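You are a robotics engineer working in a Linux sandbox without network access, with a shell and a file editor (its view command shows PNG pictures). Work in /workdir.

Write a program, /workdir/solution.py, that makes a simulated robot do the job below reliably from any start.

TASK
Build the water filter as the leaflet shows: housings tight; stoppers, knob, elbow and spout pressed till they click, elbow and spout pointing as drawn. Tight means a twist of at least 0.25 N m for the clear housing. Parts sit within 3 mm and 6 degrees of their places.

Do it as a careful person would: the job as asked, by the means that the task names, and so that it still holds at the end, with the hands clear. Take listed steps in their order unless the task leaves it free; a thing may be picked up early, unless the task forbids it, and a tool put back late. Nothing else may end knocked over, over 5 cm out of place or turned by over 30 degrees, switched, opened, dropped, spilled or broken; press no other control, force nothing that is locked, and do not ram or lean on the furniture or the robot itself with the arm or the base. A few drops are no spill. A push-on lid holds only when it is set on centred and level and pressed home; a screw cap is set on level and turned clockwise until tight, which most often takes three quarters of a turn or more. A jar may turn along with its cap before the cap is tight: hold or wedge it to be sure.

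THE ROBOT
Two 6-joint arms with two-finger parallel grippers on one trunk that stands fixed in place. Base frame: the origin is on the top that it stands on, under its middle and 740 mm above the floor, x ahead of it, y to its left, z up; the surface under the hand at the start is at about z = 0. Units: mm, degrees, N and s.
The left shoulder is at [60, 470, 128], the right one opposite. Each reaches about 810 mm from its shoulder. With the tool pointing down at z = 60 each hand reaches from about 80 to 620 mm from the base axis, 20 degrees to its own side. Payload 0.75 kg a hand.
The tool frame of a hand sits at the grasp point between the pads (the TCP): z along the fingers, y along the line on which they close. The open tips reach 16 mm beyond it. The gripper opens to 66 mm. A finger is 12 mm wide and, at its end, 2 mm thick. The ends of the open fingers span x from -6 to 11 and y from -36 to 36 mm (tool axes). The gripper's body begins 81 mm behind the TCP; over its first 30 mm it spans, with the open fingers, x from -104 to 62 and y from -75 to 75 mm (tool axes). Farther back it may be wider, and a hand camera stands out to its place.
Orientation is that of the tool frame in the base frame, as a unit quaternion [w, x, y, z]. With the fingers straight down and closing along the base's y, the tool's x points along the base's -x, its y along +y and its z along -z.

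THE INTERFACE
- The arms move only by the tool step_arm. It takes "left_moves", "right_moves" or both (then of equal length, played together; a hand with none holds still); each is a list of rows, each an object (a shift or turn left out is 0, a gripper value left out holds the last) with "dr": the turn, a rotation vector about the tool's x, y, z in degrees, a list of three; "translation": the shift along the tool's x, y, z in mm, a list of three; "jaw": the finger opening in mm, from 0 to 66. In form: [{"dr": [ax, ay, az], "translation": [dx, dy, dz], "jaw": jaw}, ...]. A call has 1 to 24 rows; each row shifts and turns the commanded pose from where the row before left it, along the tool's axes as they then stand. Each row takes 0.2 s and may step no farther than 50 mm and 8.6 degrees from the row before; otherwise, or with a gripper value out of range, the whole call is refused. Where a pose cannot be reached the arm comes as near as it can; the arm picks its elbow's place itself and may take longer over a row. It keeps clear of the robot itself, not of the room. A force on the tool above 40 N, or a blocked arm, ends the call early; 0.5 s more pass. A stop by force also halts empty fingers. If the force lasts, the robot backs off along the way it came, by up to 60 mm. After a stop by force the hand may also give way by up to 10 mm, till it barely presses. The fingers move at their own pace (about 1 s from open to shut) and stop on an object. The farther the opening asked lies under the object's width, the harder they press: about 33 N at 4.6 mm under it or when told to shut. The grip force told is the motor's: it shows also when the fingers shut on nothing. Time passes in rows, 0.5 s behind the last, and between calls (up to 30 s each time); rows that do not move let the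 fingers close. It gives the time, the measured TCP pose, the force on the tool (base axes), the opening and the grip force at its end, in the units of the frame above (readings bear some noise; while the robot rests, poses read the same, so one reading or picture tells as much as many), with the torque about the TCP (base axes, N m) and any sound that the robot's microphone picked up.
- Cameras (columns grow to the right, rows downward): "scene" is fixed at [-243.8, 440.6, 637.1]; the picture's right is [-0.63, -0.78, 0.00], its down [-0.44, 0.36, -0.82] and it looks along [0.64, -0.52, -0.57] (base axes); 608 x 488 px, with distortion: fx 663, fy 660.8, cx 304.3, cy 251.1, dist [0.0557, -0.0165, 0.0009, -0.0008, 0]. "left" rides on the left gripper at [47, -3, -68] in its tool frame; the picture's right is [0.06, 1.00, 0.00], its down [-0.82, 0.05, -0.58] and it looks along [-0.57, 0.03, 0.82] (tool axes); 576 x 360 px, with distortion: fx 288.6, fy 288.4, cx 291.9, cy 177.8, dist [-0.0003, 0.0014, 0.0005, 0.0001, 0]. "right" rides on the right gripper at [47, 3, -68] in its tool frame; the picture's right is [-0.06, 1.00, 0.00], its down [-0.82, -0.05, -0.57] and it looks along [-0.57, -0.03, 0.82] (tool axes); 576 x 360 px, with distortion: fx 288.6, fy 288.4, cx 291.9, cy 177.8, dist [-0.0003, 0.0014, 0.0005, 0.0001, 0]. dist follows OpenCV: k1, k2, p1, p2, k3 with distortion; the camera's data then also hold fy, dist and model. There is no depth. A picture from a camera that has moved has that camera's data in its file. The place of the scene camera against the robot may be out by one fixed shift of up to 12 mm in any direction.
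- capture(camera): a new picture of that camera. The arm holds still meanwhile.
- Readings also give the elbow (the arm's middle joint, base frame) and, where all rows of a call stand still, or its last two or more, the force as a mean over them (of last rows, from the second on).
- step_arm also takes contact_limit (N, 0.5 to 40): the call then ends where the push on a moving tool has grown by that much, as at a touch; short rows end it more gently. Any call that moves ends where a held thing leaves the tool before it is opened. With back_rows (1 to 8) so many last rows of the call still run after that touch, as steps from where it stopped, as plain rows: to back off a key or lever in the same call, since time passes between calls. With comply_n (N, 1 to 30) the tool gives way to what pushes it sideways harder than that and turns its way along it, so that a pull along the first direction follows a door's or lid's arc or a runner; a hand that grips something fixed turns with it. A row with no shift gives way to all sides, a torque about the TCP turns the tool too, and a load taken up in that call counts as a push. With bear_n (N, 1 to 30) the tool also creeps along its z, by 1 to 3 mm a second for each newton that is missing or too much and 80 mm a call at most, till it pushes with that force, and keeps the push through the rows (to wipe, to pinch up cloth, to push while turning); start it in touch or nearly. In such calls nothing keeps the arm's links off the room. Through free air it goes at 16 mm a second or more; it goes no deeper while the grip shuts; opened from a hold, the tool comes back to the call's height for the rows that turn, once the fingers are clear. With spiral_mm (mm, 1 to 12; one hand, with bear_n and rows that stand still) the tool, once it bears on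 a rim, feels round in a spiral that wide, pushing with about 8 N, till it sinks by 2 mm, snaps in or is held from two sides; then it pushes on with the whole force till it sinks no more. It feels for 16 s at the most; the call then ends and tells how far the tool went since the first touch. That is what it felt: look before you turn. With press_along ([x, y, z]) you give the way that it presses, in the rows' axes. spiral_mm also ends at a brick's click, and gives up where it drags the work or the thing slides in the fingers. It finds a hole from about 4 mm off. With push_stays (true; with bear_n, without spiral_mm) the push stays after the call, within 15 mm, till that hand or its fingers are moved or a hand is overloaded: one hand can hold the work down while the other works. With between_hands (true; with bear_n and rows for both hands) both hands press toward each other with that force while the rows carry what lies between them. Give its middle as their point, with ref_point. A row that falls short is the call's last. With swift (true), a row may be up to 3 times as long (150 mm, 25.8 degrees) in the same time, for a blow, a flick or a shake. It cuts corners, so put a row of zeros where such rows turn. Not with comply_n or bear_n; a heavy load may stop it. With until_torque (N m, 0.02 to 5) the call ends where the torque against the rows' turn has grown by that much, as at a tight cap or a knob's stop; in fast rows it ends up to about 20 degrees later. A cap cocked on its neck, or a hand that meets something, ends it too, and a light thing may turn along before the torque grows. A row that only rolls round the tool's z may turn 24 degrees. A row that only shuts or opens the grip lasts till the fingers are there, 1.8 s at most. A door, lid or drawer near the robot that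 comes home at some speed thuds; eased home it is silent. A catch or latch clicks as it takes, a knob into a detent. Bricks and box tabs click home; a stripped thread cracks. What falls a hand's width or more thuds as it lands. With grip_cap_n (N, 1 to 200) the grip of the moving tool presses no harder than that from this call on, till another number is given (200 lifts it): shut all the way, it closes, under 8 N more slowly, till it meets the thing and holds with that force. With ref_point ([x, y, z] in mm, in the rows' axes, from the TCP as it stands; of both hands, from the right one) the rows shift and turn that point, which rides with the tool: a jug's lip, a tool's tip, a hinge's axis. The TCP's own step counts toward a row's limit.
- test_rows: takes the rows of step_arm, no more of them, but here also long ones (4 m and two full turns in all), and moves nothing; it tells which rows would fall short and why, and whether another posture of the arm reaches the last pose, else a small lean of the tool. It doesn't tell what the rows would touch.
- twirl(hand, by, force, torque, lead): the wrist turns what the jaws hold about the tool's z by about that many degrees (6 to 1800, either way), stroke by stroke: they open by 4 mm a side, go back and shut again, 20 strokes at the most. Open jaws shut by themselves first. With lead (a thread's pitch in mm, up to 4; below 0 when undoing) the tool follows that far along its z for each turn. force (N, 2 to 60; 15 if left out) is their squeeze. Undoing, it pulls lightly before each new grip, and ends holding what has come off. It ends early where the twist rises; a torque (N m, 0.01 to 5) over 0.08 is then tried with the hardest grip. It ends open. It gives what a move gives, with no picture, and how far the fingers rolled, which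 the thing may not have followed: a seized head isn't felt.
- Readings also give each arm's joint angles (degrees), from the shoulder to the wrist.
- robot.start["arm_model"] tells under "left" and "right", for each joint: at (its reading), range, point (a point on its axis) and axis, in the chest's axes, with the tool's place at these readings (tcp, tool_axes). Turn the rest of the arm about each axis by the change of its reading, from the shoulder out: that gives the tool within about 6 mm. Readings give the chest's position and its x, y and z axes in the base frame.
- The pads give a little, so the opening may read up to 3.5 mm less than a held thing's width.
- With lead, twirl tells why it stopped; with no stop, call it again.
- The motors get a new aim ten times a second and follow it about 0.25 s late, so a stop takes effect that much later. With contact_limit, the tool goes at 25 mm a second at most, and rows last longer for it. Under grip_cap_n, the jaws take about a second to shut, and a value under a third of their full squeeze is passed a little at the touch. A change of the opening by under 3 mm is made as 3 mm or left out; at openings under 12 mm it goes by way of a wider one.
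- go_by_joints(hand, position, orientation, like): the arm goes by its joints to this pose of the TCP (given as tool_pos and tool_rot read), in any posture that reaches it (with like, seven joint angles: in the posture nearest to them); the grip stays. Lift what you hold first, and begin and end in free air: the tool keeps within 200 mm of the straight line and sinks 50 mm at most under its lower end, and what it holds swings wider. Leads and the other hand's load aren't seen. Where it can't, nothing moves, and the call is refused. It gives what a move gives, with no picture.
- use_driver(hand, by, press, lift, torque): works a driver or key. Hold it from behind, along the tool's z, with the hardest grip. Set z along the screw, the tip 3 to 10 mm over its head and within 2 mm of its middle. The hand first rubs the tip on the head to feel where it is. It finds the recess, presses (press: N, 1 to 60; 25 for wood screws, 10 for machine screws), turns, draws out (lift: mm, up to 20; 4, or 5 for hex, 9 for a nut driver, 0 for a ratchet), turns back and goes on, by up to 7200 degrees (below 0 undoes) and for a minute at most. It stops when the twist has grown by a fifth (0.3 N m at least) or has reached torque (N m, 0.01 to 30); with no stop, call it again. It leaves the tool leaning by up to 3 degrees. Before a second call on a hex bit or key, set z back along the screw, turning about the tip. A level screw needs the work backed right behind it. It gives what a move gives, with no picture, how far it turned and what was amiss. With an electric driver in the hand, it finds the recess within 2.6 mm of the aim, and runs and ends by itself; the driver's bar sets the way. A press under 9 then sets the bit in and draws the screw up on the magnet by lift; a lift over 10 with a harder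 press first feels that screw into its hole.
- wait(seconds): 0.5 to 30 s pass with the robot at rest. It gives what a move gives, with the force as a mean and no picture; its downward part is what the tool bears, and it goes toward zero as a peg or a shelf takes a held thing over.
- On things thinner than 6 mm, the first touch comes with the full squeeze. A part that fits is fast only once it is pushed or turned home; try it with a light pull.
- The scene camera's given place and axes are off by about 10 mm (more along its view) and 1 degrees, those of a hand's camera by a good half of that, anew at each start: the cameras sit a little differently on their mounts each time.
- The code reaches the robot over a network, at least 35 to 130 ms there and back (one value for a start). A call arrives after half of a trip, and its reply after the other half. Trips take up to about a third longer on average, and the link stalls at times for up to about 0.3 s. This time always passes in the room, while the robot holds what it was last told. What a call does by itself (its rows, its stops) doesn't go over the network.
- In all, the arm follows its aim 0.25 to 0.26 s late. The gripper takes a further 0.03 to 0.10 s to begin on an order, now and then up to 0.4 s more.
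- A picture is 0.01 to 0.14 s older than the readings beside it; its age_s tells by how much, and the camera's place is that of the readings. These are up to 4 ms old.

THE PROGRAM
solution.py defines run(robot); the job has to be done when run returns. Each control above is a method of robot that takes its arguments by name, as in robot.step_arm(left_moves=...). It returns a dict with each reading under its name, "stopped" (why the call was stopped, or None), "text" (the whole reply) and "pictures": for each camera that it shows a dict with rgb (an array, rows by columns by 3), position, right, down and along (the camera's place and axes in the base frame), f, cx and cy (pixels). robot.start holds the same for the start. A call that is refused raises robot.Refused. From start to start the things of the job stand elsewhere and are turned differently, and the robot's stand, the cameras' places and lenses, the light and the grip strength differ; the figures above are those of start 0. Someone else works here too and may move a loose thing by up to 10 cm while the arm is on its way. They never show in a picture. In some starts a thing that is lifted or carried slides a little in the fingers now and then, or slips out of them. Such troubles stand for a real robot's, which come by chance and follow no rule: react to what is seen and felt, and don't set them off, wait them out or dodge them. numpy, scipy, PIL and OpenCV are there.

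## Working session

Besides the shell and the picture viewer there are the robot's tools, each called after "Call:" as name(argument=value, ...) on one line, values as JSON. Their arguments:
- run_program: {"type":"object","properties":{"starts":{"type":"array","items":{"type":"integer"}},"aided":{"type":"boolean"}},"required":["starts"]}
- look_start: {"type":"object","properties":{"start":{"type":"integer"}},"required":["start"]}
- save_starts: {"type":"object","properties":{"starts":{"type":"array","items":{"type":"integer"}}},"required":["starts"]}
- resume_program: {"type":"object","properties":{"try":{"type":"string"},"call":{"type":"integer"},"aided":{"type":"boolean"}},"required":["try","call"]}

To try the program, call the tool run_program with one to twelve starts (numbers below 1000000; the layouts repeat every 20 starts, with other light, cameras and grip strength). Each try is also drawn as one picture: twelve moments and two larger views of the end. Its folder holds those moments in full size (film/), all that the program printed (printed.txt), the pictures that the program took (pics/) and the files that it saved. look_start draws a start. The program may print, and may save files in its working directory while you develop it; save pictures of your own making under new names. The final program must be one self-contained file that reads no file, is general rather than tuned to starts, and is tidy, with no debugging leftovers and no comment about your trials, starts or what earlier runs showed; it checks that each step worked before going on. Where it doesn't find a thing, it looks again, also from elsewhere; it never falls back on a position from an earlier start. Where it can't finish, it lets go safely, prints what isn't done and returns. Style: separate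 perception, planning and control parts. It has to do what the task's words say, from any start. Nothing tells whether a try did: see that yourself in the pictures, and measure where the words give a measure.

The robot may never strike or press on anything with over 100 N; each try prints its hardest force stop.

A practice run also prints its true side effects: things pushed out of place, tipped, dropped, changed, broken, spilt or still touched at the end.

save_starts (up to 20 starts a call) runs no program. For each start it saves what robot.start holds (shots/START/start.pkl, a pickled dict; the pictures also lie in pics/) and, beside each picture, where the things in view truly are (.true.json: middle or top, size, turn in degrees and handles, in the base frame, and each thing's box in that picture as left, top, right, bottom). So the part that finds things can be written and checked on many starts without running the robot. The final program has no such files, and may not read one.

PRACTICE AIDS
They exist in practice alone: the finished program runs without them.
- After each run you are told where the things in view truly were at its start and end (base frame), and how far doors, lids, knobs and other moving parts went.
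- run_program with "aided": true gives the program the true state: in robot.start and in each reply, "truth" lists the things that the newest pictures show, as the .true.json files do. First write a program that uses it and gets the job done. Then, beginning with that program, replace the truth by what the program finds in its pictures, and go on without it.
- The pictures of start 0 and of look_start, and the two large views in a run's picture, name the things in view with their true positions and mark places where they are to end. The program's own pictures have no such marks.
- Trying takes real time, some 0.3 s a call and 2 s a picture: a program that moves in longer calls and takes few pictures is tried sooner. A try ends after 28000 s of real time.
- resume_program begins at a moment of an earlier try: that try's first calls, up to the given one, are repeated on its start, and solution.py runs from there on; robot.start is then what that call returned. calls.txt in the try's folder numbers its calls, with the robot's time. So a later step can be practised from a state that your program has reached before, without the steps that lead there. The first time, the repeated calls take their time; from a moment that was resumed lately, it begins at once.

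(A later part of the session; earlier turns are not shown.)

Call:
run_program(starts=[60,61,65,69,70,71,73,76], aided=true)

```text
start 60: the program ran to its end; ended at 1472 s after 920 calls; force stops 0; side effects: none; picture: runs/038_start60/film.png
truly, at the start (base frame, mm): filter base middle [365.0, -134.0, 33.0], turned 110.0 degrees; seal ring middle [316.0, 274.0, 14.0], turned -90.0 degrees; sediment cartridge middle [493.0, 106.0, 49.0], turned -90.0 degrees; seal ring middle [316.0, 190.0, 14.0], turned -90.0 degrees; carbon cartridge middle [493.0, 274.0, 49.0], turned -90.0 degrees; seal ring middle [316.0, 106.0, 14.0], turned -90.0 degrees; ceramic cartridge middle [493.0, 190.0, 49.0], turned -90.0 degrees; drip catcher middle [354.0, -493.0, 14.0], turned -111.0 degrees; green stopper middle [413.0, 274.0, 13.0], turned -90.0 degrees; clear housing middle [496.0, -366.0, 72.0], turned -90.0 degrees; green stopper middle [379.0, 174.0, 13.0], turned -43.0 degrees; clear housing middle [496.0, -450.0, 72.0], turned -90.0 degrees; green stopper middle [402.0, 233.0, 13.0], turned 163.0 degrees; clear housing middle [496.0, -534.0, 72.0], turned -90.0 degrees; inlet elbow middle [384.0, -361.0, 12.0], turned 178.0 degrees; valve knob middle [313.0, -375.0, 13.0], turned -90.0 degrees
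truly, at the end (base frame, mm): filter base middle [363.0, -136.0, 33.0], turned 110.0 degrees; seal ring middle [331.0, -149.0, 35.0], turned -26.0 degrees; sediment cartridge middle [363.0, -237.0, 94.0], turned 125.0 degrees; seal ring middle [299.0, -58.0, 35.0], turned 55.0 degrees; carbon cartridge middle [331.0, -147.0, 94.0], turned -70.0 degrees; seal ring middle [362.0, -236.0, 35.0], turned 124.0 degrees; ceramic cartridge middle [299.0, -57.0, 94.0], turned -176.0 degrees; drip catcher middle [395.0, -93.0, 42.0], turned 110.0 degrees; clear housing middle [299.0, -58.0, 105.0], turned -17.0 degrees; clear housing middle [363.0, -237.0, 105.0], turned -118.0 degrees; green stopper middle [331.0, -147.0, 140.0], turned -12.0 degrees; clear housing middle [331.0, -147.0, 105.0], turned 15.0 degrees; inlet elbow middle [447.0, -240.0, 52.0], turned 110.0 degrees; valve knob middle [422.0, -170.0, 46.0], turned -71.0 degrees; spout middle [371.0, -52.0, 110.0], turned 99.0 degrees; parts tray middle [397.0, -451.0, 12.0], turned -90.0 degrees
The spout has clicked, but does not point as drawn.

start 61: the program ran to its end; ended at 1286 s after 790 calls; force stops 0; side effects: none; picture: runs/038_start61/film.png
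truly, at the start (base frame, mm): filter base middle [269.0, -112.0, 33.0], turned 153.0 degrees; seal ring middle [259.0, 275.0, 14.0], turned -90.0 degrees; sediment cartridge middle [435.0, 106.0, 49.0], turned -90.0 degrees; seal ring middle [258.0, 191.0, 14.0], turned -90.0 degrees; carbon cartridge middle [436.0, 274.0, 49.0], turned -90.0 degrees; seal ring middle [258.0, 107.0, 14.0], turned -90.0 degrees; ceramic cartridge middle [435.0, 190.0, 49.0], turned -90.0 degrees; drip catcher middle [258.0, -471.0, 14.0], turned -170.0 degrees; green stopper middle [356.0, 275.0, 13.0], turned -90.0 degrees; clear housing middle [443.0, -363.0, 72.0], turned -90.0 degrees; green stopper middle [375.0, 224.0, 13.0], turned 143.0 degrees; clear housing middle [443.0, -447.0, 72.0], turned -90.0 degrees; green stopper middle [341.0, 146.0, 13.0], turned 38.0 degrees; clear housing middle [442.0, -531.0, 72.0], turned -90.0 degrees; inlet elbow middle [379.0, -332.0, 14.0], turned -55.0 degrees; valve knob middle [294.0, -376.0, 13.0], turned -105.0 degrees
truly, at the end (base frame, mm): filter base middle [268.0, -113.0, 33.0], turned 153.0 degrees; sediment cartridge middle [337.0, -186.0, 94.0], turned -103.0 degrees; seal ring middle [252.0, -143.0, 35.0], turned 47.0 degrees; carbon cartridge middle [252.0, -143.0, 94.0], turned -134.0 degrees; seal ring middle [337.0, -187.0, 35.0], turned 122.0 degrees; ceramic cartridge middle [168.0, -100.0, 94.0], turned 168.0 degrees; drip catcher middle [260.0, -60.0, 42.0], turned 153.0 degrees; green stopper middle [168.0, -100.0, 140.0], turned 47.0 degrees; clear housing middle [338.0, -186.0, 105.0], turned 165.0 degrees; green stopper middle [252.0, -143.0, 140.0], turned -35.0 degrees; clear housing middle [168.0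, -101.0, 105.0], turned -151.0 degrees; clear housing middle [253.0, -143.0, 105.0], turned -16.0 degrees; inlet elbow middle [401.0, -131.0, 52.0], turned 153.0 degrees; valve knob middle [334.0, -97.0, 46.0], turned 4.0 degrees; spout middle [220.0, -40.0, 110.0], turned 152.0 degrees; parts tray middle [345.0, -447.0, 12.0], turned -90.0 degrees

start 65: the program ran to its end; ended at 1292 s after 774 calls; force stops 0; side effects: none; picture: runs/038_start65/film.png
truly, at the start (base frame, mm): filter base middle [309.0, -67.0, 33.0], turned 5.0 degrees; seal ring middle [316.0, 324.0, 14.0], turned -90.0 degrees; sediment cartridge middle [493.0, 156.0, 49.0], turned -90.0 degrees; seal ring middle [316.0, 240.0, 14.0], turned -90.0 degrees; carbon cartridge middle [493.0, 324.0, 49.0], turned -90.0 degrees; seal ring middle [316.0, 156.0, 14.0], turned -90.0 degrees; ceramic cartridge middle [493.0, 240.0, 49.0], turned -90.0 degrees; drip catcher middle [313.0, -455.0, 14.0], turned 139.0 degrees; green stopper middle [413.0, 324.0, 13.0], turned -90.0 degrees; clear housing middle [496.0, -316.0, 72.0], turned -90.0 degrees; green stopper middle [393.0, 91.0, 12.0], turned 176.0 degrees; clear housing middle [496.0, -400.0, 72.0], turned -90.0 degrees; green stopper middle [390.0, 198.0, 13.0], turned 164.0 degrees; clear housing middle [496.0, -484.0, 72.0], turned -90.0 degrees; inlet elbow middle [393.0, -322.0, 24.0], turned -90.0 degrees; valve knob middle [347.0, -333.0, 13.0], turned 7.0 degrees
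truly, at the end (base frame, mm): filter base middle [307.0, -69.0, 33.0], turned 4.0 degrees; seal ring middle [398.0, -29.0, 34.0], turned 95.0 degrees; sediment cartridge middle [209.0, -42.0, 94.0], turned -101.0 degrees; seal ring middle [209.0, -41.0, 34.0], turned 50.0 degrees; carbon cartridge middle [305.0, -35.0, 94.0], turned -115.0 degrees; seal ring middle [304.0, -34.0, 35.0], turned -116.0 degrees; ceramic cartridge middle [399.0, -29.0, 94.0], turned -131.0 degrees; drip catcher middle [339.0, -112.0, 42.0], turned 4.0 degrees; green stopper middle [209.0, -42.0, 140.0], turned 50.0 degrees; clear housing middle [304.0, -35.0, 105.0], turned -91.0 degrees; green stopper middle [399.0, -29.0, 140.0], turned 52.0 degrees; clear housing middle [399.0, -29.0, 105.0], turned -152.0 degrees; green stopper middle [305.0, -35.0, 140.0], turned -165.0 degrees; clear housing middle [209.0, -42.0, 105.0], turned -107.0 degrees; inlet elbow middle [183.0, -122.0, 52.0], turned 5.0 degrees; valve knob middle [258.0, -117.0, 46.0], turned 108.0 degrees

start 69: the program ran to its end; ended at 1297 s after 784 calls; force stops 0; side effects: none; picture: runs/038_start69/film.png
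truly, at the start (base frame, mm): filter base middle [326.0, -167.0, 33.0], turned -157.0 degrees; seal ring middle [316.0, 274.0, 14.0], turned -90.0 degrees; sediment cartridge middle [493.0, 106.0, 49.0], turned -90.0 degrees; seal ring middle [316.0, 190.0, 14.0], turned -90.0 degrees; carbon cartridge middle [493.0, 274.0, 49.0], turned -90.0 degrees; seal ring middle [316.0, 106.0, 14.0], turned -90.0 degrees; ceramic cartridge middle [493.0, 190.0, 49.0], turned -90.0 degrees; drip catcher middle [306.0, -509.0, 14.0], turned -130.0 degrees; green stopper middle [413.0, 274.0, 13.0], turned -90.0 degrees; clear housing middle [483.0, -360.0, 72.0], turned -88.0 degrees; green stopper middle [388.0, 72.0, 13.0], turned 80.0 degrees; clear housing middle [485.0, -444.0, 72.0], turned -88.0 degrees; green stopper middle [353.0, 42.0, 9.0], turned -103.0 degrees; clear housing middle [488.0, -528.0, 72.0], turned -88.0 degrees; inlet elbow middle [317.0, -423.0, 12.0], turned 150.0 degrees; valve knob middle [412.0, -365.0, 13.0], turned -83.0 degrees
truly, at the end (base frame, mm): filter base middle [325.0, -168.0, 33.0], turned -157.0 degrees; seal ring middle [251.0, -237.0, 35.0], turned 170.0 degrees; sediment cartridge middle [426.0, -162.0, 94.0], turned -82.0 degrees; seal ring middle [338.0, -199.0, 35.0], turned 53.0 degrees; carbon cartridge middle [338.0, -200.0, 94.0], turned -63.0 degrees; seal ring middle [425.0, -162.0, 34.0], turned -52.0 degrees; ceramic cartridge middle [251.0, -236.0, 94.0], turned 144.0 degrees; drip catcher middle [280.0, -138.0, 42.0], turned -157.0 degrees; green stopper middle [251.0, -236.0, 140.0], turned -36.0 degrees; clear housing middle [338.0, -199.0, 105.0], turned -84.0 degrees; green stopper middle [338.0, -200.0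, 140.0], turned 73.0 degrees; clear housing middle [251.0, -236.0, 105.0], turned 111.0 degrees; clear housing middle [426.0, -162.0, 105.0], turned -179.0 degrees; inlet elbow middle [424.0, -78.0, 52.0], turned -158.0 degrees; valve knob middle [356.0, -107.0, 46.0], turned -30.0 degrees; spout middle [238.0, -157.0, 110.0], turned -157.0 degrees

start 70: the program ran to its end; ended at 1454 s after 777 calls; force stops 0; side effects: none; picture: runs/038_start70/film.png
truly, at the start (base frame, mm): filter base middle [345.0, -45.0, 33.0], turned 150.0 degrees; seal ring middle [301.0, 395.0, 14.0], turned -88.0 degrees; sediment cartridge middle [484.0, 233.0, 49.0], turned -88.0 degrees; seal ring middle [304.0, 311.0, 14.0], turned -88.0 degrees; carbon cartridge middle [478.0, 401.0, 49.0], turned -88.0 degrees; seal ring middle [307.0, 227.0, 14.0], turned -88.0 degrees; ceramic cartridge middle [481.0, 317.0, 49.0], turned -88.0 degrees; drip catcher middle [329.0, -247.0, 14.0], turned -2.0 degrees; green stopper middle [398.0, 398.0, 13.0], turned -88.0 degrees; clear housing middle [496.0, -266.0, 72.0], turned -90.0 degrees; green stopper middle [374.0, 269.0, 13.0], turned 8.0 degrees; clear housing middle [496.0, -350.0, 72.0], turned -90.0 degrees; green stopper middle [416.0, 266.0, 13.0], turned -22.0 degrees; clear housing middle [496.0, -434.0, 72.0], turned -90.0 degrees; inlet elbow middle [434.0, -281.0, 12.0], turned 6.0 degrees; valve knob middle [368.0, -386.0, 13.0], turned 167.0 degrees
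truly, at the end (base frame, mm): filter base middle [346.0, -45.0, 33.0], turned 150.0 degrees; seal ring middle [247.0, -27.0, 34.0], turned 18.0 degrees; sediment cartridge middle [411.0, -122.0, 94.0], turned 136.0 degrees; seal ring middle [330.0, -74.0, 35.0], turned 62.0 degrees; carbon cartridge middle [329.0, -74.0, 94.0], turned -133.0 degrees; seal ring middle [412.0, -122.0, 35.0], turned 48.0 degrees; ceramic cartridge middle [246.0, -28.0, 94.0], turned -132.0 degrees; drip catcher middle [341.0, 9.0, 42.0], turned 150.0 degrees; clear housing middle [412.0, -122.0, 105.0], turned -94.0 degrees; clear housing middle [246.0, -28.0, 105.0], turned -5.0 degrees; clear housing middle [329.0, -75.0, 105.0], turned -155.0 degrees; inlet elbow middle [434.0, -281.0, 12.0], turned 6.0 degrees; valve knob middle [413.0, -33.0, 46.0], turned 2.0 degrees; spout middle [410.0, -394.0, 80.0], turned -90.0 degrees; parts tray middle [398.0, -350.0, 12.0], turned -90.0 degrees; parts tray middle [386.0, 314.0, 6.0], turned -88.0 degrees
Stopped: no grasp brings the elbow to its seat. Not mounted: elbow, spout.

start 71: the program ran to its end; ended at 1288 s after 821 calls; force stops 0; side effects: none; picture: runs/038_start71/film.png
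truly, at the start (base frame, mm): filter base middle [293.0, 7.0, 33.0], turned 26.0 degrees; seal ring middle [266.0, 374.0, 14.0], turned -90.0 degrees; sediment cartridge middle [443.0, 206.0, 49.0], turned -90.0 degrees; seal ring middle [266.0, 290.0, 14.0], turned -90.0 degrees; carbon cartridge middle [443.0, 374.0, 49.0], turned -90.0 degrees; seal ring middle [266.0, 206.0, 14.0], turned -90.0 degrees; ceramic cartridge middle [443.0, 290.0, 49.0], turned -90.0 degrees; drip catcher middle [263.0, -390.0, 14.0], turned -90.0 degrees; green stopper middle [363.0, 374.0, 13.0], turned -90.0 degrees; clear housing middle [446.0, -266.0, 72.0], turned -90.0 degrees; green stopper middle [334.0, 327.0, 13.0], turned 64.0 degrees; clear housing middle [446.0, -350.0, 72.0], turned -90.0 degrees; green stopper middle [331.0, 231.0, 13.0], turned -13.0 degrees; clear housing middle [446.0, -434.0, 72.0], turned -90.0 degrees; inlet elbow middle [353.0, -245.0, 12.0], turned 6.0 degrees; valve knob middle [298.0, -312.0, 13.0], turned 121.0 degrees
truly, at the end (base frame, mm): filter base middle [292.0, 5.0, 33.0], turned 25.0 degrees; seal ring middle [363.0, 76.0, 35.0], turned 25.0 degrees; sediment cartridge middle [191.0, -3.0, 94.0], turned -125.0 degrees; seal ring middle [192.0, -3.0, 34.0], turned -24.0 degrees; carbon cartridge middle [277.0, 37.0, 94.0], turned 135.0 degrees; seal ring middle [278.0, 36.0, 35.0], turned -36.0 degrees; ceramic cartridge middle [363.0, 77.0, 94.0], turned 115.0 degrees; drip catcher middle [338.0, -22.0, 42.0], turned -155.0 degrees; clear housing middle [277.0, 36.0, 105.0], turned -38.0 degrees; clear housing middle [191.0, -4.0, 105.0], turned 43.0 degrees; clear housing middle [363.0, 76.0, 105.0], turned 33.0 degrees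; inlet elbow middle [196.0, -88.0, 52.0], turned 26.0 degrees; valve knob middle [263.0, -57.0, 46.0], turned -63.0 degrees; spout middle [379.0, -3.0, 110.0], turned 25.0 degrees; parts tray middle [343.0, -350.0, 12.0], turned -91.0 degrees; parts tray middle [348.0, 290.0, 6.0], turned -90.0 degrees

start 73: the program ran to its end; ended at 1281 s after 828 calls; force stops 0; side effects: none; picture: runs/038_start73/film.png
truly, at the start (base frame, mm): filter base middle [355.0, -145.0, 33.0], turned 173.0 degrees; seal ring middle [299.0, 319.0, 14.0], turned -87.0 degrees; sediment cartridge middle [485.0, 161.0, 49.0], turned -87.0 degrees; seal ring middle [303.0, 236.0, 14.0], turned -87.0 degrees; carbon cartridge middle [475.0, 329.0, 49.0], turned -87.0 degrees; seal ring middle [308.0, 152.0, 14.0], turned -87.0 degrees; ceramic cartridge middle [480.0, 245.0, 49.0], turned -87.0 degrees; drip catcher middle [313.0, -440.0, 14.0], turned -90.0 degrees; green stopper middle [395.0, 325.0, 13.0], turned -87.0 degrees; clear housing middle [496.0, -316.0, 72.0], turned -90.0 degrees; green stopper middle [421.0, 208.0, 13.0], turned 97.0 degrees; clear housing middle [496.0, -400.0, 72.0], turned -90.0 degrees; green stopper middle [395.0, 125.0, 13.0], turned 91.0 degrees; clear housing middle [496.0, -484.0, 72.0], turned -90.0 degrees; inlet elbow middle [353.0, -369.0, 12.0], turned 39.0 degrees; valve knob middle [416.0, -315.0, 13.0], turned 120.0 degrees
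truly, at the end (base frame, mm): filter base middle [354.0, -148.0, 33.0], turned 173.0 degrees; seal ring middle [349.0, -182.0, 35.0], turned 10.0 degrees; sediment cartridge middle [444.0, -194.0, 94.0], turned 162.0 degrees; seal ring middle [255.0, -170.0, 35.0], turned -170.0 degrees; carbon cartridge middle [349.0, -181.0, 94.0], turned -51.0 degrees; seal ring middle [444.0, -194.0, 35.0], turned -109.0 degrees; ceramic cartridge middle [255.0, -170.0, 94.0], turned 130.0 degrees; drip catcher middle [329.0, -100.0, 42.0], turned -8.0 degrees; green stopper middle [255.0, -170.0, 140.0], turned 96.0 degrees; clear housing middle [255.0, -169.0, 105.0], turned 49.0 degrees; clear housing middle [349.0, -182.0, 105.0], turned 139.0 degrees; clear housing middle [443.0, -194.0, 105.0], turned -177.0 degrees; inlet elbow middle [485.0, -120.0, 52.0], turned 173.0 degrees; valve knob middle [411.0, -111.0, 46.0], turned -158.0 degrees; spout middle [284.0, -96.0, 110.0], turned 170.0 degrees; parts tray middle [397.0, -402.0, 12.0], turned -90.0 degrees

start 76: the program ran to its end; ended at 1379 s after 837 calls; force stops 0; side effects: none; picture: runs/038_start76/film.png
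truly, at the start (base frame, mm): filter base middle [322.0, -82.0, 33.0], turned 156.0 degrees; seal ring middle [299.0, 316.0, 14.0], turned -87.0 degrees; sediment cartridge middle [485.0, 158.0, 49.0], turned -87.0 degrees; seal ring middle [304.0, 233.0, 14.0], turned -87.0 degrees; carbon cartridge middle [476.0, 325.0, 49.0], turned -87.0 degrees; seal ring middle [308.0, 149.0, 14.0], turned -87.0 degrees; ceramic cartridge middle [481.0, 242.0, 49.0], turned -87.0 degrees; drip catcher middle [313.0, -440.0, 14.0], turned -90.0 degrees; green stopper middle [396.0, 321.0, 13.0], turned -87.0 degrees; clear housing middle [496.0, -316.0, 72.0], turned -90.0 degrees; green stopper middle [432.0, 259.0, 13.0], turned -67.0 degrees; clear housing middle [496.0, -400.0, 72.0], turned -90.0 degrees; green stopper middle [411.0, 197.0, 13.0], turned -71.0 degrees; clear housing middle [496.0, -484.0, 72.0], turned -90.0 degrees; inlet elbow middle [380.0, -318.0, 12.0], turned -179.0 degrees; valve knob middle [305.0, -304.0, 13.0], turned 83.0 degrees
truly, at the end (base frame, mm): filter base middle [323.0, -80.0, 33.0], turned 155.0 degrees; seal ring middle [223.0, -69.0, 34.0], turned 82.0 degrees; sediment cartridge middle [393.0, -151.0, 94.0], turned 170.0 degrees; seal ring middle [308.0, -110.0, 35.0], turned 50.0 degrees; carbon cartridge middle [308.0, -110.0, 94.0], turned -130.0 degrees; seal ring middle [394.0, -152.0, 35.0], turned -97.0 degrees; ceramic cartridge middle [222.0, -69.0, 94.0], turned -157.0 degrees; drip catcher middle [315.0, -27.0, 42.0], turned -26.0 degrees; green stopper middle [393.0, -151.0, 140.0], turned 97.0 degrees; clear housing middle [223.0, -69.0, 105.0], turned 60.0 degrees; clear housing middle [308.0, -110.0, 105.0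], turned -179.0 degrees; clear housing middle [394.0, -151.0, 105.0], turned 45.0 degrees; inlet elbow middle [456.0, -94.0, 52.0], turned 154.0 degrees; valve knob middle [389.0, -62.0, 46.0], turned 86.0 degrees; spout middle [273.0, -8.0, 110.0], turned 154.0 degrees; parts tray middle [397.0, -401.0, 12.0], turned -90.0 degrees
```

```bash
cd /workdir; grep -n "MOVE spout" runs/038_start60/log.txt; awk '/MOVE spout/{f=1} f' runs/038_start60/log.txt | cut -c1-200; echo; tail -30 runs/038_start70/log.txt | cut -c1-200
```

```text
226:[810] MOVE spout [ 407.1 -496.3   78.6] y-90 t4 right w9 lean-10 cost13.1 -> [363.4 -12.1  34.3] d16.0,16.0 1281s
237:[848] MOVE spout [376.4 -56.8 108.8] y107 t4 left w9 lean20 cost6.8 -> [363.5 -11.1  34.3] d16.0,16.0 1336s
[810] MOVE spout [ 407.1 -496.3   78.6] y-90 t4 right w9 lean-10 cost13.1 -> [363.4 -12.1  34.3] d16.0,16.0 1281s
[814]   track v91 q1.26 n200 [-0.4  0.  -0.3] [ 0.3 -0.1 -0.3]
[821]   grip jaw 8.2 32.1 off [0.1 0.1 0.4] TRUE [ 413. -496.   81.] y-96.0 t3
[825]   inhand v92 q0.97 n218 [ 0.   0.5 -0.1] [ 0.1 -0.3 -5. ]
[825]   socket 0.65 n170 [ 0.1  0.9 -0. ] [ 0.  -0.  -0.1]
[836]   bear 7.0 [363.6 -10.6  34.5] f [ 1.4  2.7 10.8]
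[836]   lower ok [0.1 0.5 0.2] f [ 1.4  2.7 10.8]
[840]   track v93 q1.28 n251 [-0.1 -3.4 -0.5] [-0.6 -0.3 -1.9]
[840]   put spout [377.5 -50.8 108.2] y109 t0 UNSURE 
[848]   find v96 r30 spout ['0.92  [376.4 -56.8 108.8] y107 t4']
[848] EXAMINE True spout [376.4 -56.8 108.8] y107 t4 TRUE [379. -54. 109.] y108.0 t3
[848] MOVE spout [376.4 -56.8 108.8] y107 t4 left w9 lean20 cost6.8 -> [363.5 -11.1  34.3] d16.0,16.0 1336s
[852]   track v97 q1.12 n456 [ 0.8  1.1 -0.7] [-0.2 -0.3 -0.2]
[858]   grip jaw 8.2 31.8 off [ 0.4 -0.2 -0.3] 
[862]   inhand v98 q1.30 n356 [ 0.7 -1.6 -3.9] [ 0.1 -0.9 -2.9]
[862]   socket 0.95 n92 [ 0.1 -0.4 -0.2] [ 0. -0.  0.]
[871]   bear 7.0 [363.2  -9.9  34. ] f [-2.5  1.7  6.7]
[871]   lower ok [-0.4  1.6 -0.1] f [-2.5  1.7  6.7]
[875]   track v99 q1.08 n436 [ 0.3 -3.   0.7] [-0.2  1.8 -0.1]
[875]   put spout [377.5 -51.2 108.1] y109 t0 UNSURE 
[882]   find v102 r30 spout ['1.05  [384.6 -52.3 107.1] y116 t4']
[882] EXAMINE True spout [384.6 -52.3 107.1] y116 t4 
[889]   find v105 r30 spout ['0.91  [386.6 -50.4 103.9] y117 t3']
[889] EXAMINE True spout [386.6 -50.4 103.9] y117 t3 
[889] STANCE spout [386.6 -50.4 103.9] y117 t3 askew 7.95 left w9 lean20 cost0.3
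[892]   track v106 q1.13 n331 [-3.  -3.5  0.9] [0.1 0.8 3.1]
[904]   grip jaw 8.2 31.3 off [-1.1 -0.3 -2.6] 
[906]   bear 12.0 [362.3 -12.5  32.1] f [-5.9  6.   8.4]
[907]   bear 17.0 [362.5 -12.5  31.8] f [-0.1 -1.6 17.4]
[908] << heard: snap
[908]   bear 22.0 [362.8 -12.6  30.9] f [ 4.6 -8.5 19.7]
[912]   track v107 q1.19 n493 [0.4 2.1 2. ] [ -0.3   0.1 -10.4]
[912]   put spout [376.6 -53.1 106.9] y109 t0 UNSURE 
[912] POKE True
[919]   find v110 r30 spout ['1.02  [369.7 -52.8 108.4] y99 t1']
[919] EXAMINE True spout [369.7 -52.8 108.4] y99 t1 
[920] END 1472s cpu 203s views 111

[720]   bear 22.0 [410.5 -32.4  39.1] f [  9.5 -14.4  19.3]
[721] << heard: snap
[721]   bear 26.0 [410.6 -32.   38.2] f [ 14.7 -19.5  23.1]
[725]   track v75 q1.04 n79 [-0.2  1.3  1.1] [-0.  0. -0.]
[725]   put knob [411.2 -31.5  47.6] y-75 t0 sure TRUE [413. -33.  46.] y2.0 t0
[733]   find v78 r30 elbow ['1.05  [ 432.6 -280.5   12.3] y4 t86']
[733] EXAMINE True elbow [ 432.6 -280.5   12.3] y4 t86 TRUE [ 434. -281.   12.] y6.0 t90
[733] FAILURE NoWay('no grasp brings the elbow to its seat') ['_bring', 'next_move', '_make_room']
[740]   find v81 r30 right tray ['1.16  [ 398.1 -349.9    6.9] y-180 t0']
[740] EXAMINE True right tray [ 398.1 -349.9    6.5] y-180 t0 
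[740] FAILURE NoWay('no grasp brings the elbow to its seat') ['_bring', 'next_move', '_make_room']
[746]   find v84 r30 right tray ['1.11  [ 397.8 -349.7    6.9] y-180 t0']
[746] EXAMINE True right tray [ 397.8 -349.7    6.5] y-180 t0 
[746] FAILURE NoWay('no grasp brings the elbow to its seat') ['_bring', 'next_move', '_make_room']
[752]   find v87 r30 right tray ['1.08  [ 398.  -349.8    6.8] y-180 t0']
[752] EXAMINE True right tray [ 398.  -349.8    6.5] y-180 t0 
[752] FAILURE NoWay('no grasp brings the elbow to its seat') ['_bring', 'next_move', '_make_room']
[758]   find v90 r30 right tray ['1.11  [ 398.1 -349.5    6.9] y-180 t0']
[758] EXAMINE True right tray [ 398.1 -349.5    6.5] y-180 t0 
[758] FAILURE NoWay('no grasp brings the elbow to its seat') ['_bring', 'next_move', '_make_room']
[764]   find v93 r30 right tray ['1.21  [ 397.5 -350.     7.6] y-180 t1']
[764] EXAMINE True right tray [ 397.5 -350.     6.5] y-180 t0 
[764] FAILURE NoWay('no grasp brings the elbow to its seat') ['_bring', 'next_move', '_make_room']
[770]   find v96 r30 right tray ['1.14  [ 397.7 -349.6    6.8] y-180 t0']
[770] EXAMINE True right tray [ 397.7 -349.6    6.5] y-180 t0 
[770] FAILURE NoWay('no grasp brings the elbow to its seat') ['_bring', 'next_move', '_make_room']
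[776]   find v99 r30 right tray ['1.16  [ 398.1 -349.9    6.9] y-180 t0']
[776] EXAMINE True right tray [ 398.1 -349.9    6.5] y-180 t0 
[776] FAILURE NoWay('no grasp brings the elbow to its seat') ['_bring', 'next_move', '_make_room']
[777] END 1454s cpu 318s views 100
```

```bash
cd /workdir && for s in 60 61 65 69 70 71 73 76; do echo == $s; grep "FAILURE\|BLOCKED\|UNSURE\|POKE\|STANCE\|SEARCH\|END\|Trace" runs/038_start$s/log.txt | cut -c1-150; done
```

```text
== 60
[265]   lower BLOCKED [-0.4 -0.   9.1] f [-2.7 -1.9  8.1]
[305]   lower BLOCKED [-0.9 -0.2  9. ] f [  8.  -14.3  13.5]
[325]   put stopper [ 332.2 -142.5  140. ] y-85 t0 UNSURE TRUE [ 333. -145.  140.] y-12.0 t0
[660]   put drip catcher [394.5 -94.5  42.2] y-71 t0 UNSURE TRUE [395. -93.  42.] y110.0 t0
[840]   put spout [377.5 -50.8 108.2] y109 t0 UNSURE 
[875]   put spout [377.5 -51.2 108.1] y109 t0 UNSURE 
[889] STANCE spout [386.6 -50.4 103.9] y117 t3 askew 7.95 left w9 lean20 cost0.3
[912]   put spout [376.6 -53.1 106.9] y109 t0 UNSURE 
[912] POKE True
[920] END 1472s cpu 203s views 111
== 61
[658]   put elbow [ 120. -185.    9.] y-90 t90 UNSURE TRUE [ 115. -183.    8.] y-90.0 t90
[790] END 1286s cpu 155s views 90
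== 65
[239] FAILURE Lost('the stopper is not where it was') ['_bring', 'take', '_grip']
[239] SEARCH stopper [389.6 198.6  12.9] y-180 t0 TRUE [464. 161.  13.] y162.0 t0
[313]   put stopper [309.8 -33.1 140.2] y-25 t0 UNSURE TRUE [306. -33. 140.] y-164.0 t0
[774] END 1292s cpu 130s views 90
== 69
[306]   lower BLOCKED [0.2 0.9 8.8] f [0.6 0.9 8.5]
[784] END 1297s cpu 129s views 88
== 70
[67]   lower BLOCKED [ 1.4  0.5 32.1] f [-1.6  2.5  3. ]
[531]   put housing [245.6 -28.8 114.3] y-105 t0 UNSURE TRUE [247. -27. 114.] y-1.0 t0
[733] FAILURE NoWay('no grasp brings the elbow to its seat') ['_bring', 'next_move', '_make_room']
[740] FAILURE NoWay('no grasp brings the elbow to its seat') ['_bring', 'next_move', '_make_room']
[746] FAILURE NoWay('no grasp brings the elbow to its seat') ['_bring', 'next_move', '_make_room']
[752] FAILURE NoWay('no grasp brings the elbow to its seat') ['_bring', 'next_move', '_make_room']
[758] FAILURE NoWay('no grasp brings the elbow to its seat') ['_bring', 'next_move', '_make_room']
[764] FAILURE NoWay('no grasp brings the elbow to its seat') ['_bring', 'next_move', '_make_room']
[770] FAILURE NoWay('no grasp brings the elbow to its seat') ['_bring', 'next_move', '_make_room']
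[776] FAILURE NoWay('no grasp brings the elbow to its seat') ['_bring', 'next_move', '_make_room']
[777] END 1454s cpu 318s views 100
== 71
[709]   put elbow [193.1 -90.4  50.4] y26 t0 UNSURE TRUE [196. -88.  52.] y27.0 t0
[754]   put spout [375.5  -3.  107.6] y26 t0 UNSURE 
[770] STANCE spout [372.7  -4.2 106.4] y23 t3 askew 2.83 right w9 lean30 cost1.0
[788] FAILURE NoWay('the right arm cannot reach the pose') ['_click', 'press_home', '_release', 'glide', 'joints_for']
[791] FAILURE Stopped('the left arm stopped: out of reach') ['examine', 'views_of', 'look_at', 'travel', 'follow', 'drive', 'send']
[821] END 1288s cpu 171s views 105
== 73
[828] END 1281s cpu 144s views 86
== 76
[172]   put white cartridge [ 394.2 -151.7   93.4] y125 t0 UNSURE TRUE [ 394. -152.   94.] y172.0 t0
[616]   put drip catcher [314.6 -27.9  42.2] y-24 t0 UNSURE TRUE [316. -27.  42.] y-26.0 t0
[625] FAILURE NoWay('no grasp brings the drip catcher to its seat') ['_bring', 'next_move', '_make_room']
[625] FAILURE NoWay('no grasp brings the drip catcher to its seat') ['_bring', 'next_move', '_make_room']
[707]   put elbow [180. 145.   9.] y0 t90 UNSURE TRUE [177. 139.   8.] y2.0 t90
[837] END 1379s cpu 253s views 99
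```

```bash
cd /workdir && cat src/i_planner.py
```

```text
# =============================================================================
# Planning, part two: free paths, and how to take a part and where to put it.
# =============================================================================

JOINTS_LOW = np.array([-110.0, -75.0, 21.0, -125.0, 10.0, -171.0])
JOINTS_HIGH = np.array([110.0, 68.0, 165.0, 125.0, 123.5, 171.0])
HAND_DOWN = turn(y=180)
PAD_MIDDLE, PAD_HALF = 2.5, 4.7
SIGHT_ANGLE = 27.0
APPROACH = 30.0
HOVER = 14.0
PATH_MARGIN = 20.0
MOVE_COST = 6.0
OUT_OF_QUESTION = 1e6


class Failure(Exception):
    """A step did not work; the text says why."""


class NoWay(Failure):
    """The arms cannot get there."""


class Lost(Failure):
    """A thing is not where it was thought to be."""

    def __init__(self, thing):
        super().__init__(f"the {thing.kind.name} is not where it was")
        self.thing = thing


class GiveUp(Exception):
    """The job cannot be finished; the text says why."""


def reachable(joints, slack=0.0):
    """Whether the joints are within their ranges, with wrist and fingers well away from the waist's axis."""
    _, shoulder, elbow, roll, bend, _ = np.radians(np.moveaxis(joints, -1, 0))
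    forearm = shoulder + elbow
    wrist_out = 300 * (np.sin(shoulder + 0.2) + np.sin(forearm))
    fingers_out = wrist_out + 200 * (np.sin(forearm) * np.cos(bend) + np.cos(forearm) * np.sin(bend) * np.cos(roll))
    in_range = ((joints > JOINTS_LOW - slack) & (joints < JOINTS_HIGH + slack)).all(-1)
    return in_range & (np.minimum(wrist_out - 90, fingers_out - 120) > -5 * slack)


class Router:
    """Finds a path of straight pieces in joint space that keeps an arm and its load clear."""

    def __init__(self, world, model, hand, skip=None):
        self.world, self.model, self.hand, self.skip = world, model, hand, skip

    def route(self, start, goal):
        ends = self._gaps(np.array([start, goal]))
        random = np.random.default_rng(0)
        paths = [[start, *first, *second[::-1], goal] for first in self._exits(start) for second in self._exits(goal)]
        paths.sort(key=lambda path: self._lengths(path).sum() + 30 * len(path))
        for path in paths[:200]:
            middle = (path[0] + path[-1]) / 2 + random.normal(size=6) * (10, 10, 15, 15, 15, 30) - (0, 35, 0, 0, 0, 0)
            if reachable(middle):
                paths.append(path[:len(path) // 2] + [middle] + path[len(path) // 2:])
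        best, best_ease = None, 0.35
        for path in paths:
            ease = self._ease(path, ends)
            if ease >= 1:
                return path[1:]
            if ease > best_ease + 0.05:
                best, best_ease = path[1:], ease
        if best is None:
            raise NoWay("there is no free path for the arm")
        return best

    def _gaps(self, joints):
        return arm_gaps(self.world, self.model, joints, self.hand, self.skip)

    def _exits(self, joints):
        """Ways out of a posture: straight up or back along the fingers, then up by the shoulder."""
        tool = self.model.tool(joints)
        poses = [shift(z=rise) @ tool for rise in (30, 70, 130)] + [tool @ shift(z=-70)]
        firsts = [[]] + [[row] for row in self.model.joints_for(np.array(poses))
                         if reachable(row) and np.abs(row - joints).max() < 70]
        exits = list(firsts)
        for first in firsts:
            raised = [(first or [joints])[0] - (0, angle, 0, 0, 0, 0) for angle in (10, 22, 40)]
            exits += [first + [row] for row in raised if reachable(row)]
        return exits

    @staticmethod
    def _lengths(path):
        """Roughly how far the hand's edges travel on each piece."""
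        return length(np.diff(path, axis=0) * (9, 7, 6, 3, 4, 1.8))

    def _ease(self, path, ends):
        """The least ratio of free space to wanted space; near its ends a path may be as tight as they are."""
        way = np.r_[0, np.cumsum(self._lengths(path) + 1e-6)]
        stops = np.linspace(0, way[-1], 3 + int(way[-1] / 14))
        joints = np.column_stack([np.interp(stops, way, column) for column in np.transpose(path)])
        wanted = np.minimum(ends[0] - 1 + 0.08 * stops, ends[1] - 1 + 0.08 * (way[-1] - stops))
        wanted = np.minimum(wanted, PATH_MARGIN)
        return (1 + (self._gaps(joints) - wanted) / np.maximum(wanted, 3.0)).min()


def vantage(world, model, hand, target, wish, skip=None):
    """Joint angles from which the hand's camera has a free sight of a point, as near to a wish as can be.

    The wish is the distance, the lean of the sight line away from the shoulder and sideways, and the spin about it.
    """
    options = grid_of(wish[0] * np.array([0.8, 1.0, 1.2, 1.45]), range(-30, 66, 10), range(-40, 41, 10),
                      range(-160, 161, 20))
    options = options[np.argsort(length((options - wish) / (0.2 * wish[0], 10, 10, 50)))]
    frame = shift(*target) @ turn(z=heading(target - model.root[:3, 3]))
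    from_eye = turn(y=SIGHT_ANGLE) @ shift(*-model.mount[:3, 3])
    for batch in np.array_split(options, 40):
        eyes = np.array([frame @ turn(y=-outward) @ turn(x=sideways) @ HAND_DOWN @ turn(z=spin) @ shift(z=-distance)
                         for distance, outward, sideways, spin in batch])
        joints = model.joints_for(eyes @ from_eye)
        for eye, row in zip(eyes[reachable(joints, -2.0)], joints[reachable(joints, -2.0)]):
            if (row[1] > -45 and model.links(row)[4][2, 3] < 620 and arm_gaps(world, model, row, hand, skip) > 22
                    and not behind(world.all(*CARTRIDGES, HOUSING), eye[:3, 3], target - 45 * eye[None, :3, 2]).any()):
                return row
    raise NoWay(f"the {model.side} hand's camera cannot get a sight of the place")


class Hold:
    """One grasp: the pose of the tool in the frame of the part, and how far back the hand is free of the part."""

    def __init__(self, kind, pinch, yaw, lean):
        sin, cos = abs(np.sin(np.radians(lean))), np.cos(np.radians(lean))
        self.pinch, self.lean = pinch, lean
        pads = pinch.frame @ shift(z=pinch.tip + (FINGER_TIP - pinch.depth) * cos + PAD_HALF * sin) @ turn(z=yaw)
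        self.tool = pads @ turn(y=-lean) @ HAND_DOWN @ shift(-PAD_MIDDLE, 0, -pinch.depth)
        backs = np.arange(0.0, 130.0, 5.0)
        tools = np.array([self.tool @ shift(z=-back) for back in backs])
        balls = np.array([carried(tools, hand_balls(jaw)) for jaw in (0.0, pinch.opening)])
        shut, opened = (distance_to(kind.solids, balls[..., :3]) - balls[..., 3]).min(-1)
        self.retreat = max(APPROACH, backs[shut < 8].max(initial=0.0) + 5)
        self.is_clear = opened.min() > 2.0


@functools.cache
def holds_of(kind):
    """All grasps in which the hand, coming in along its fingers, keeps clear of the part itself."""
    holds = [Hold(kind, pinch, yaw, lean) for pinch in kind.pinches for yaw in pinch.yaws for lean in pinch.leans]
    return [hold for hold in holds if hold.is_clear]


@functools.cache
def pokes_of(kind):
    """The ways to hold the shut fingers with their lowest edge just over a part's top, or over the spout's collar."""
    if kind is SPOUT:
        holds = [copy.copy(hold) for hold in holds_of(SPOUT) if hold.pinch.presses]
        for hold in holds:
            hold.tool = shift(z=3) @ hold.tool
        return holds
    pinch = Pinch(0, kind.skin[:, 2].max() + 4, FINGER_TIP, play=0.0)
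    holds = [Hold(kind, pinch, yaw, lean) for yaw in range(0, kind.symmetry or 1, 20) for lean in range(-30, 31, 10)]
    for hold in holds:
        hold.tool = hold.tool @ shift(-0.8 * PAD_HALF * np.sign(hold.lean))
    return holds


class Place:
    """A pose for a part. Its sockets are the things that it must fit into there, and how deep is its depth."""

    def __init__(self, pose, sockets=(), cost=0.0, depth=0.0):
        self.pose, self.sockets, self.cost, self.depth = pose, sockets, cost, depth


class Move:
    """One arm takes a thing with one hold and puts it down: the part's poses at both ends."""

    def __init__(self, thing, side, hold, source, start, place, end, cost):
        self.thing, self.side, self.hold, self.cost = thing, side, hold, cost
        self.source, self.start, self.place, self.end = source, start, place, end


class Planner:
    """Chooses arm and grasp, and puts in stops on the way where one grasp will not do."""

    def __init__(self, world, models):
        self.world, self.models = world, models
        self.shunned = collections.Counter()

    def shun(self, move):
        """Makes the grasp of a move that has failed dearer, so that another one is tried."""
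        self.shunned[move.thing, move.side, move.hold] += 3.0

    def stance_costs(self, model, thing, tools, pinch, retreat, depth):
        """The cost of taking or leaving a part at each tool pose, with the ways in and out."""
        ways = [tools @ shift(z=-back) for back in np.linspace(0, retreat, 4)]
        ways += [shift(z=rise) @ tools for rise in np.linspace(0, depth + HOVER, 3 + int(depth / 30))[1:]]
        joints = model.joints_for(np.stack(ways, 1))
        costs = np.full(len(tools), OUT_OF_QUESTION)
        steady = (np.abs(joints - joints[:, :1]) < 50).all((1, 2))
        usable = np.flatnonzero(reachable(joints).all(1) & steady & (tools[:, 2, 2] < 0.1))
        if len(usable):
            low = self.world.gaps(carried(tools[usable], hand_balls(pinch.opening)), thing).min(1)
            usable = usable[low > 0.0]
        if not len(usable):
            return costs
        joints = joints[usable]
        gaps = np.minimum(arm_gaps(self.world, model, joints[:, :4], hand_balls(pinch.opening), thing, False).min(1),
                          arm_gaps(self.world, model, joints[:, 4:], hand_balls(pinch.width), thing, False).min(1))
        gaps = np.minimum(gaps, arm_gaps(self.world, model, joints[:, 0], PALM_BALLS, thing))
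        lean = np.degrees(np.arccos(np.clip(-tools[usable, 2, 2], -1, 1)))
        room = np.minimum(joints - JOINTS_LOW, JOINTS_HIGH - joints).min(1)
        strain = (lean / 45) ** 2 + (joints[:, 0, 3] / 80) ** 2 + np.exp(-room / (4, 4, 9, 4, 4, 4)) @ (1, 0.6, 2, 1, 0.6, 0.6)
        costs[usable] = np.where(gaps > 0.0, strain + 8 * np.exp(-gaps / 2) + 0.5 * np.exp(-gaps / 12), OUT_OF_QUESTION)
        return costs

    def _table(self, thing, holds, place, lift):
        """For each arm and hold: the least cost at this place, and the twin pose of the part that has it."""
        place.depth = self.world.depth_of(thing, place.pose)
        poses = shift(z=lift + self.world.sunk(thing.kind, place.pose)) @ place.pose @ thing.kind.twins
        costs = np.empty((len(self.models), len(holds), len(poses)))
        for pinch, retreat in {(hold.pinch, hold.retreat) for hold in holds}:
            rows = [k for k, hold in enumerate(holds) if (hold.pinch, hold.retreat) == (pinch, retreat)]
            tools = np.array([poses @ holds[k].tool for k in rows]).reshape(-1, 4, 4)
            for number, model in enumerate(self.models):
                found = self.stance_costs(model, thing, tools, pinch, retreat, place.depth)
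                costs[number, rows] = found.reshape(len(rows), -1) + pinch.cost
        dislikes = [[self.shunned[thing, model.side, hold] for hold in holds] for model in self.models]
        return (costs.min(2) + dislikes).ravel(), costs.argmin(2).ravel()

    def next_move(self, things, seat):
        """The first move of the cheapest way to bring one of these like things to the seat.

        Those that have fallen on the base go first, as they may lie in the way.
        """
        fallen = [thing for thing in things if self.world.floor(thing.middle) == DECK]
        moves = [self._first_move(thing, seat, []) for thing in fallen or things]
        best = min(moves, key=lambda move: move.cost)
        if best.cost > 2 * MOVE_COST + 2:
            best = self._first_move(best.thing, seat, self._stops(best.thing, seat.pose[:3, 3]))
        return best if best.cost < OUT_OF_QUESTION else self._make_room(best.thing, seat)

    def _make_room(self, thing, seat):
        """A move that takes another part out of the way of this one."""
        def nearness(kind, pose):
            return length(apply(pose, kind.skin) - thing.middle).min()

        others = [other for other in self.world.loose(*PARTS) if other is not thing]
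        for other in sorted(others, key=lambda other: nearness(other.kind, other.pose))[:4]:
            pose, other.pose = other.pose, shift(z=2000)
            helps = self._first_move(thing, seat, self._stops(thing, seat.pose[:3, 3])).cost < OUT_OF_QUESTION
            other.pose = pose
            stops = self._stops(other, other.middle) if helps else []
            for stop in sorted(stops, key=lambda stop: -length(Thing(other.kind, stop.pose).middle - thing.middle)):
                move = self._first_move(other, stop, [])
                if move.cost < OUT_OF_QUESTION and apart(other.kind, stop.pose, pose) > 20:
                    return move
        raise NoWay(f"no grasp brings the {thing.kind.name} to its seat")

    def best_stance(self, thing, holds, places, side=None):
        """The cheapest way for one arm, or either, to have a thing at one of the places with one of the holds."""
        moves = []
        for place in places:
            costs, twins = self._table(thing, holds, place, thing.kind.drop)
            for choice in np.flatnonzero(costs < OUT_OF_QUESTION):
                pose = place.pose @ thing.kind.twins[twins[choice]]
                moves.append(Move(thing, self.models[choice // len(holds)].side, holds[choice % len(holds)],
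                                  place, pose, place, pose, costs[choice] + place.cost))
        moves = [move for move in moves if side in (None, move.side)]
        if not moves:
            raise NoWay(f"the hand has no room at the {thing.kind.name}")
        return min(moves, key=lambda move: move.cost)

    def pressing_stance(self, thing, seat):
        """A poke at a part in its socket, or a grasp if the part has to be set straight."""
        holds = holds_of(ELBOW) if thing.kind is ELBOW and askew(thing, seat) > 3 else pokes_of(thing.kind)
        return self.best_stance(thing, holds, [Place(thing.pose)])

    def set_aside(self, thing, hold, side):
        """A move that puts down a held thing at a safe place."""
        return self.best_stance(thing, [hold], self._stops(thing, thing.middle), side)

    def _first_move(self, thing, seat, stops):
        kind, holds = thing.kind, holds_of(thing.kind)
        places = [Place(level_twin(kind, thing.pose)), seat] + stops
        takes = [self._table(thing, holds, place, 0.0) for place in places]
        puts = [self._table(thing, holds, place, kind.drop) for place in places] if kind.drop else takes
        take_costs = np.array([costs for costs, _ in takes])
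        put_costs = np.array([MOVE_COST + place.cost + costs * (1.5 if place.sockets else 1)
                              for place, (costs, _) in zip(places, puts)])
        steps = take_costs[:, None] + put_costs
        totals, following = dijkstra(steps.min(2).T, indices=1, return_predecessors=True)
        there = following[0]
        choice = steps[0, there].argmin()
        return Move(thing, self.models[choice // len(holds)].side, holds[choice % len(holds)],
                    places[0], places[0].pose @ kind.twins[takes[0][1][choice]],
                    places[there], places[there].pose @ kind.twins[puts[there][1][choice]], totals[0])

    def _stops(self, thing, toward):
        """Places where the thing can be left in order to take it anew."""
        kind, stops = thing.kind, []
        if kind in RACKS:
            tray = self.world.all(RACKS[kind][0])[0]
            others = [other.pose[:3, 3] for other in self.world.things if other.kind.pinches and other is not thing]
            for rack in RACKS[kind][1]:
                if length(np.array(others) - apply(tray.pose, rack)).min() > (45 if kind is RING else 20):
                    stops += [Place(tray.pose @ shift(*rack) @ turn(z=yaw), [tray])
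                              for yaw in range(0, kind.symmetry or 1, 20)]
        for rest in kind.rests[:2]:
            upright = rest[2, 2] > 0.99
            if kind is SPOUT or (not upright and not kind.symmetry and thing.pose[2, 2] > 0.9):
                continue
            middle = Thing(kind, rest).middle * (1, 1, 0)
            size = length((apply(rest, kind.skin) - middle)[:, :2]).max()
            for spot in self._free_spots(thing, toward, size, 8 if upright else 3):
                stops += [Place(shift(*spot) @ turn(z=yaw) @ shift(*-middle) @ rest, cost=0.0 if upright else 1.0)
                          for yaw in range(0, (kind.symmetry or 1) if upright else 360, 30)]
        return stops

    def _free_spots(self, thing, toward, size, count):
        """Spots of bare table or tray, well apart, first those that both arms reach best."""
        spots = grid_of(np.arange(120, 500, 15), np.arange(-560, 420, 15), [0])
        spots[:, 2] = self.world.floor(spots)
        spots = spots[spots[:, 2] < DECK]
        room = self.world.gaps(as_balls(spots + 6 * UP, size), thing, floor=False)
        reach = np.max([length((spots - model.root[:3, 3])[:, :2]) for model in self.models], axis=0)
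        merit = reach + 0.1 * length(spots - toward) - 5 * room
        spots, chosen = spots[room > 10][np.argsort(merit[room > 10])], []
        while len(spots) and len(chosen) < count:
            chosen.append(spots[0])
            spots = spots[length(spots - spots[0]) > 480 / count]
        return chosen

    def screw_stroke(self, thing):
        """The arm, the hold and the tool poses of the longest clockwise stroke on an upright part."""
        pose = shift(*thing.pose[:3, 3])
        turns = np.array([pose @ turn(z=-angle) for angle in range(0, 360, 10)])
        best, best_merit = None, 0.0
        for model in self.models:
            for hold in holds_of(thing.kind):
                costs = self.stance_costs(model, thing, turns @ hold.tool, hold.pinch, hold.retreat, 0.0)
                joints = model.joints_for(turns @ hold.tool)
                smooth = (costs < 5) & (np.roll(costs, -1) < 5) & (np.abs(np.roll(joints, -1, 0) - joints).max(1) < 30)
                for first in np.flatnonzero(smooth & ~np.roll(smooth, 1)):
                    steps = np.argmin(np.roll(smooth, -first))
                    merit = steps / (1 + abs(hold.lean) / 20) - 0.1 * costs[first]
                    if merit > best_merit:
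                        best, best_merit = (model.side, hold, -10.0 * first, 10.0 * steps), merit
        if best is None:
            raise NoWay(f"no hand can turn the {thing.kind.name}")
        return best


def askew(thing, seat):
    """By what angle a part that isn't round points off the way of its seat."""
    return abs(wrap(heading(thing.pose[:3, 0]) - heading(seat[:3, 0]))) if thing.kind.symmetry else 0.0


def level_twin(kind, pose):
    """For a round part, the same pose with its y axis level."""
    if kind.symmetry or abs(pose[2, 2]) > 0.999:
        return pose
    across = unit(np.cross(UP, pose[:3, 2]))
    return from_axes(np.cross(across, pose[:3, 2]), across, pose[:3, 2], pose[:3, 3])
```

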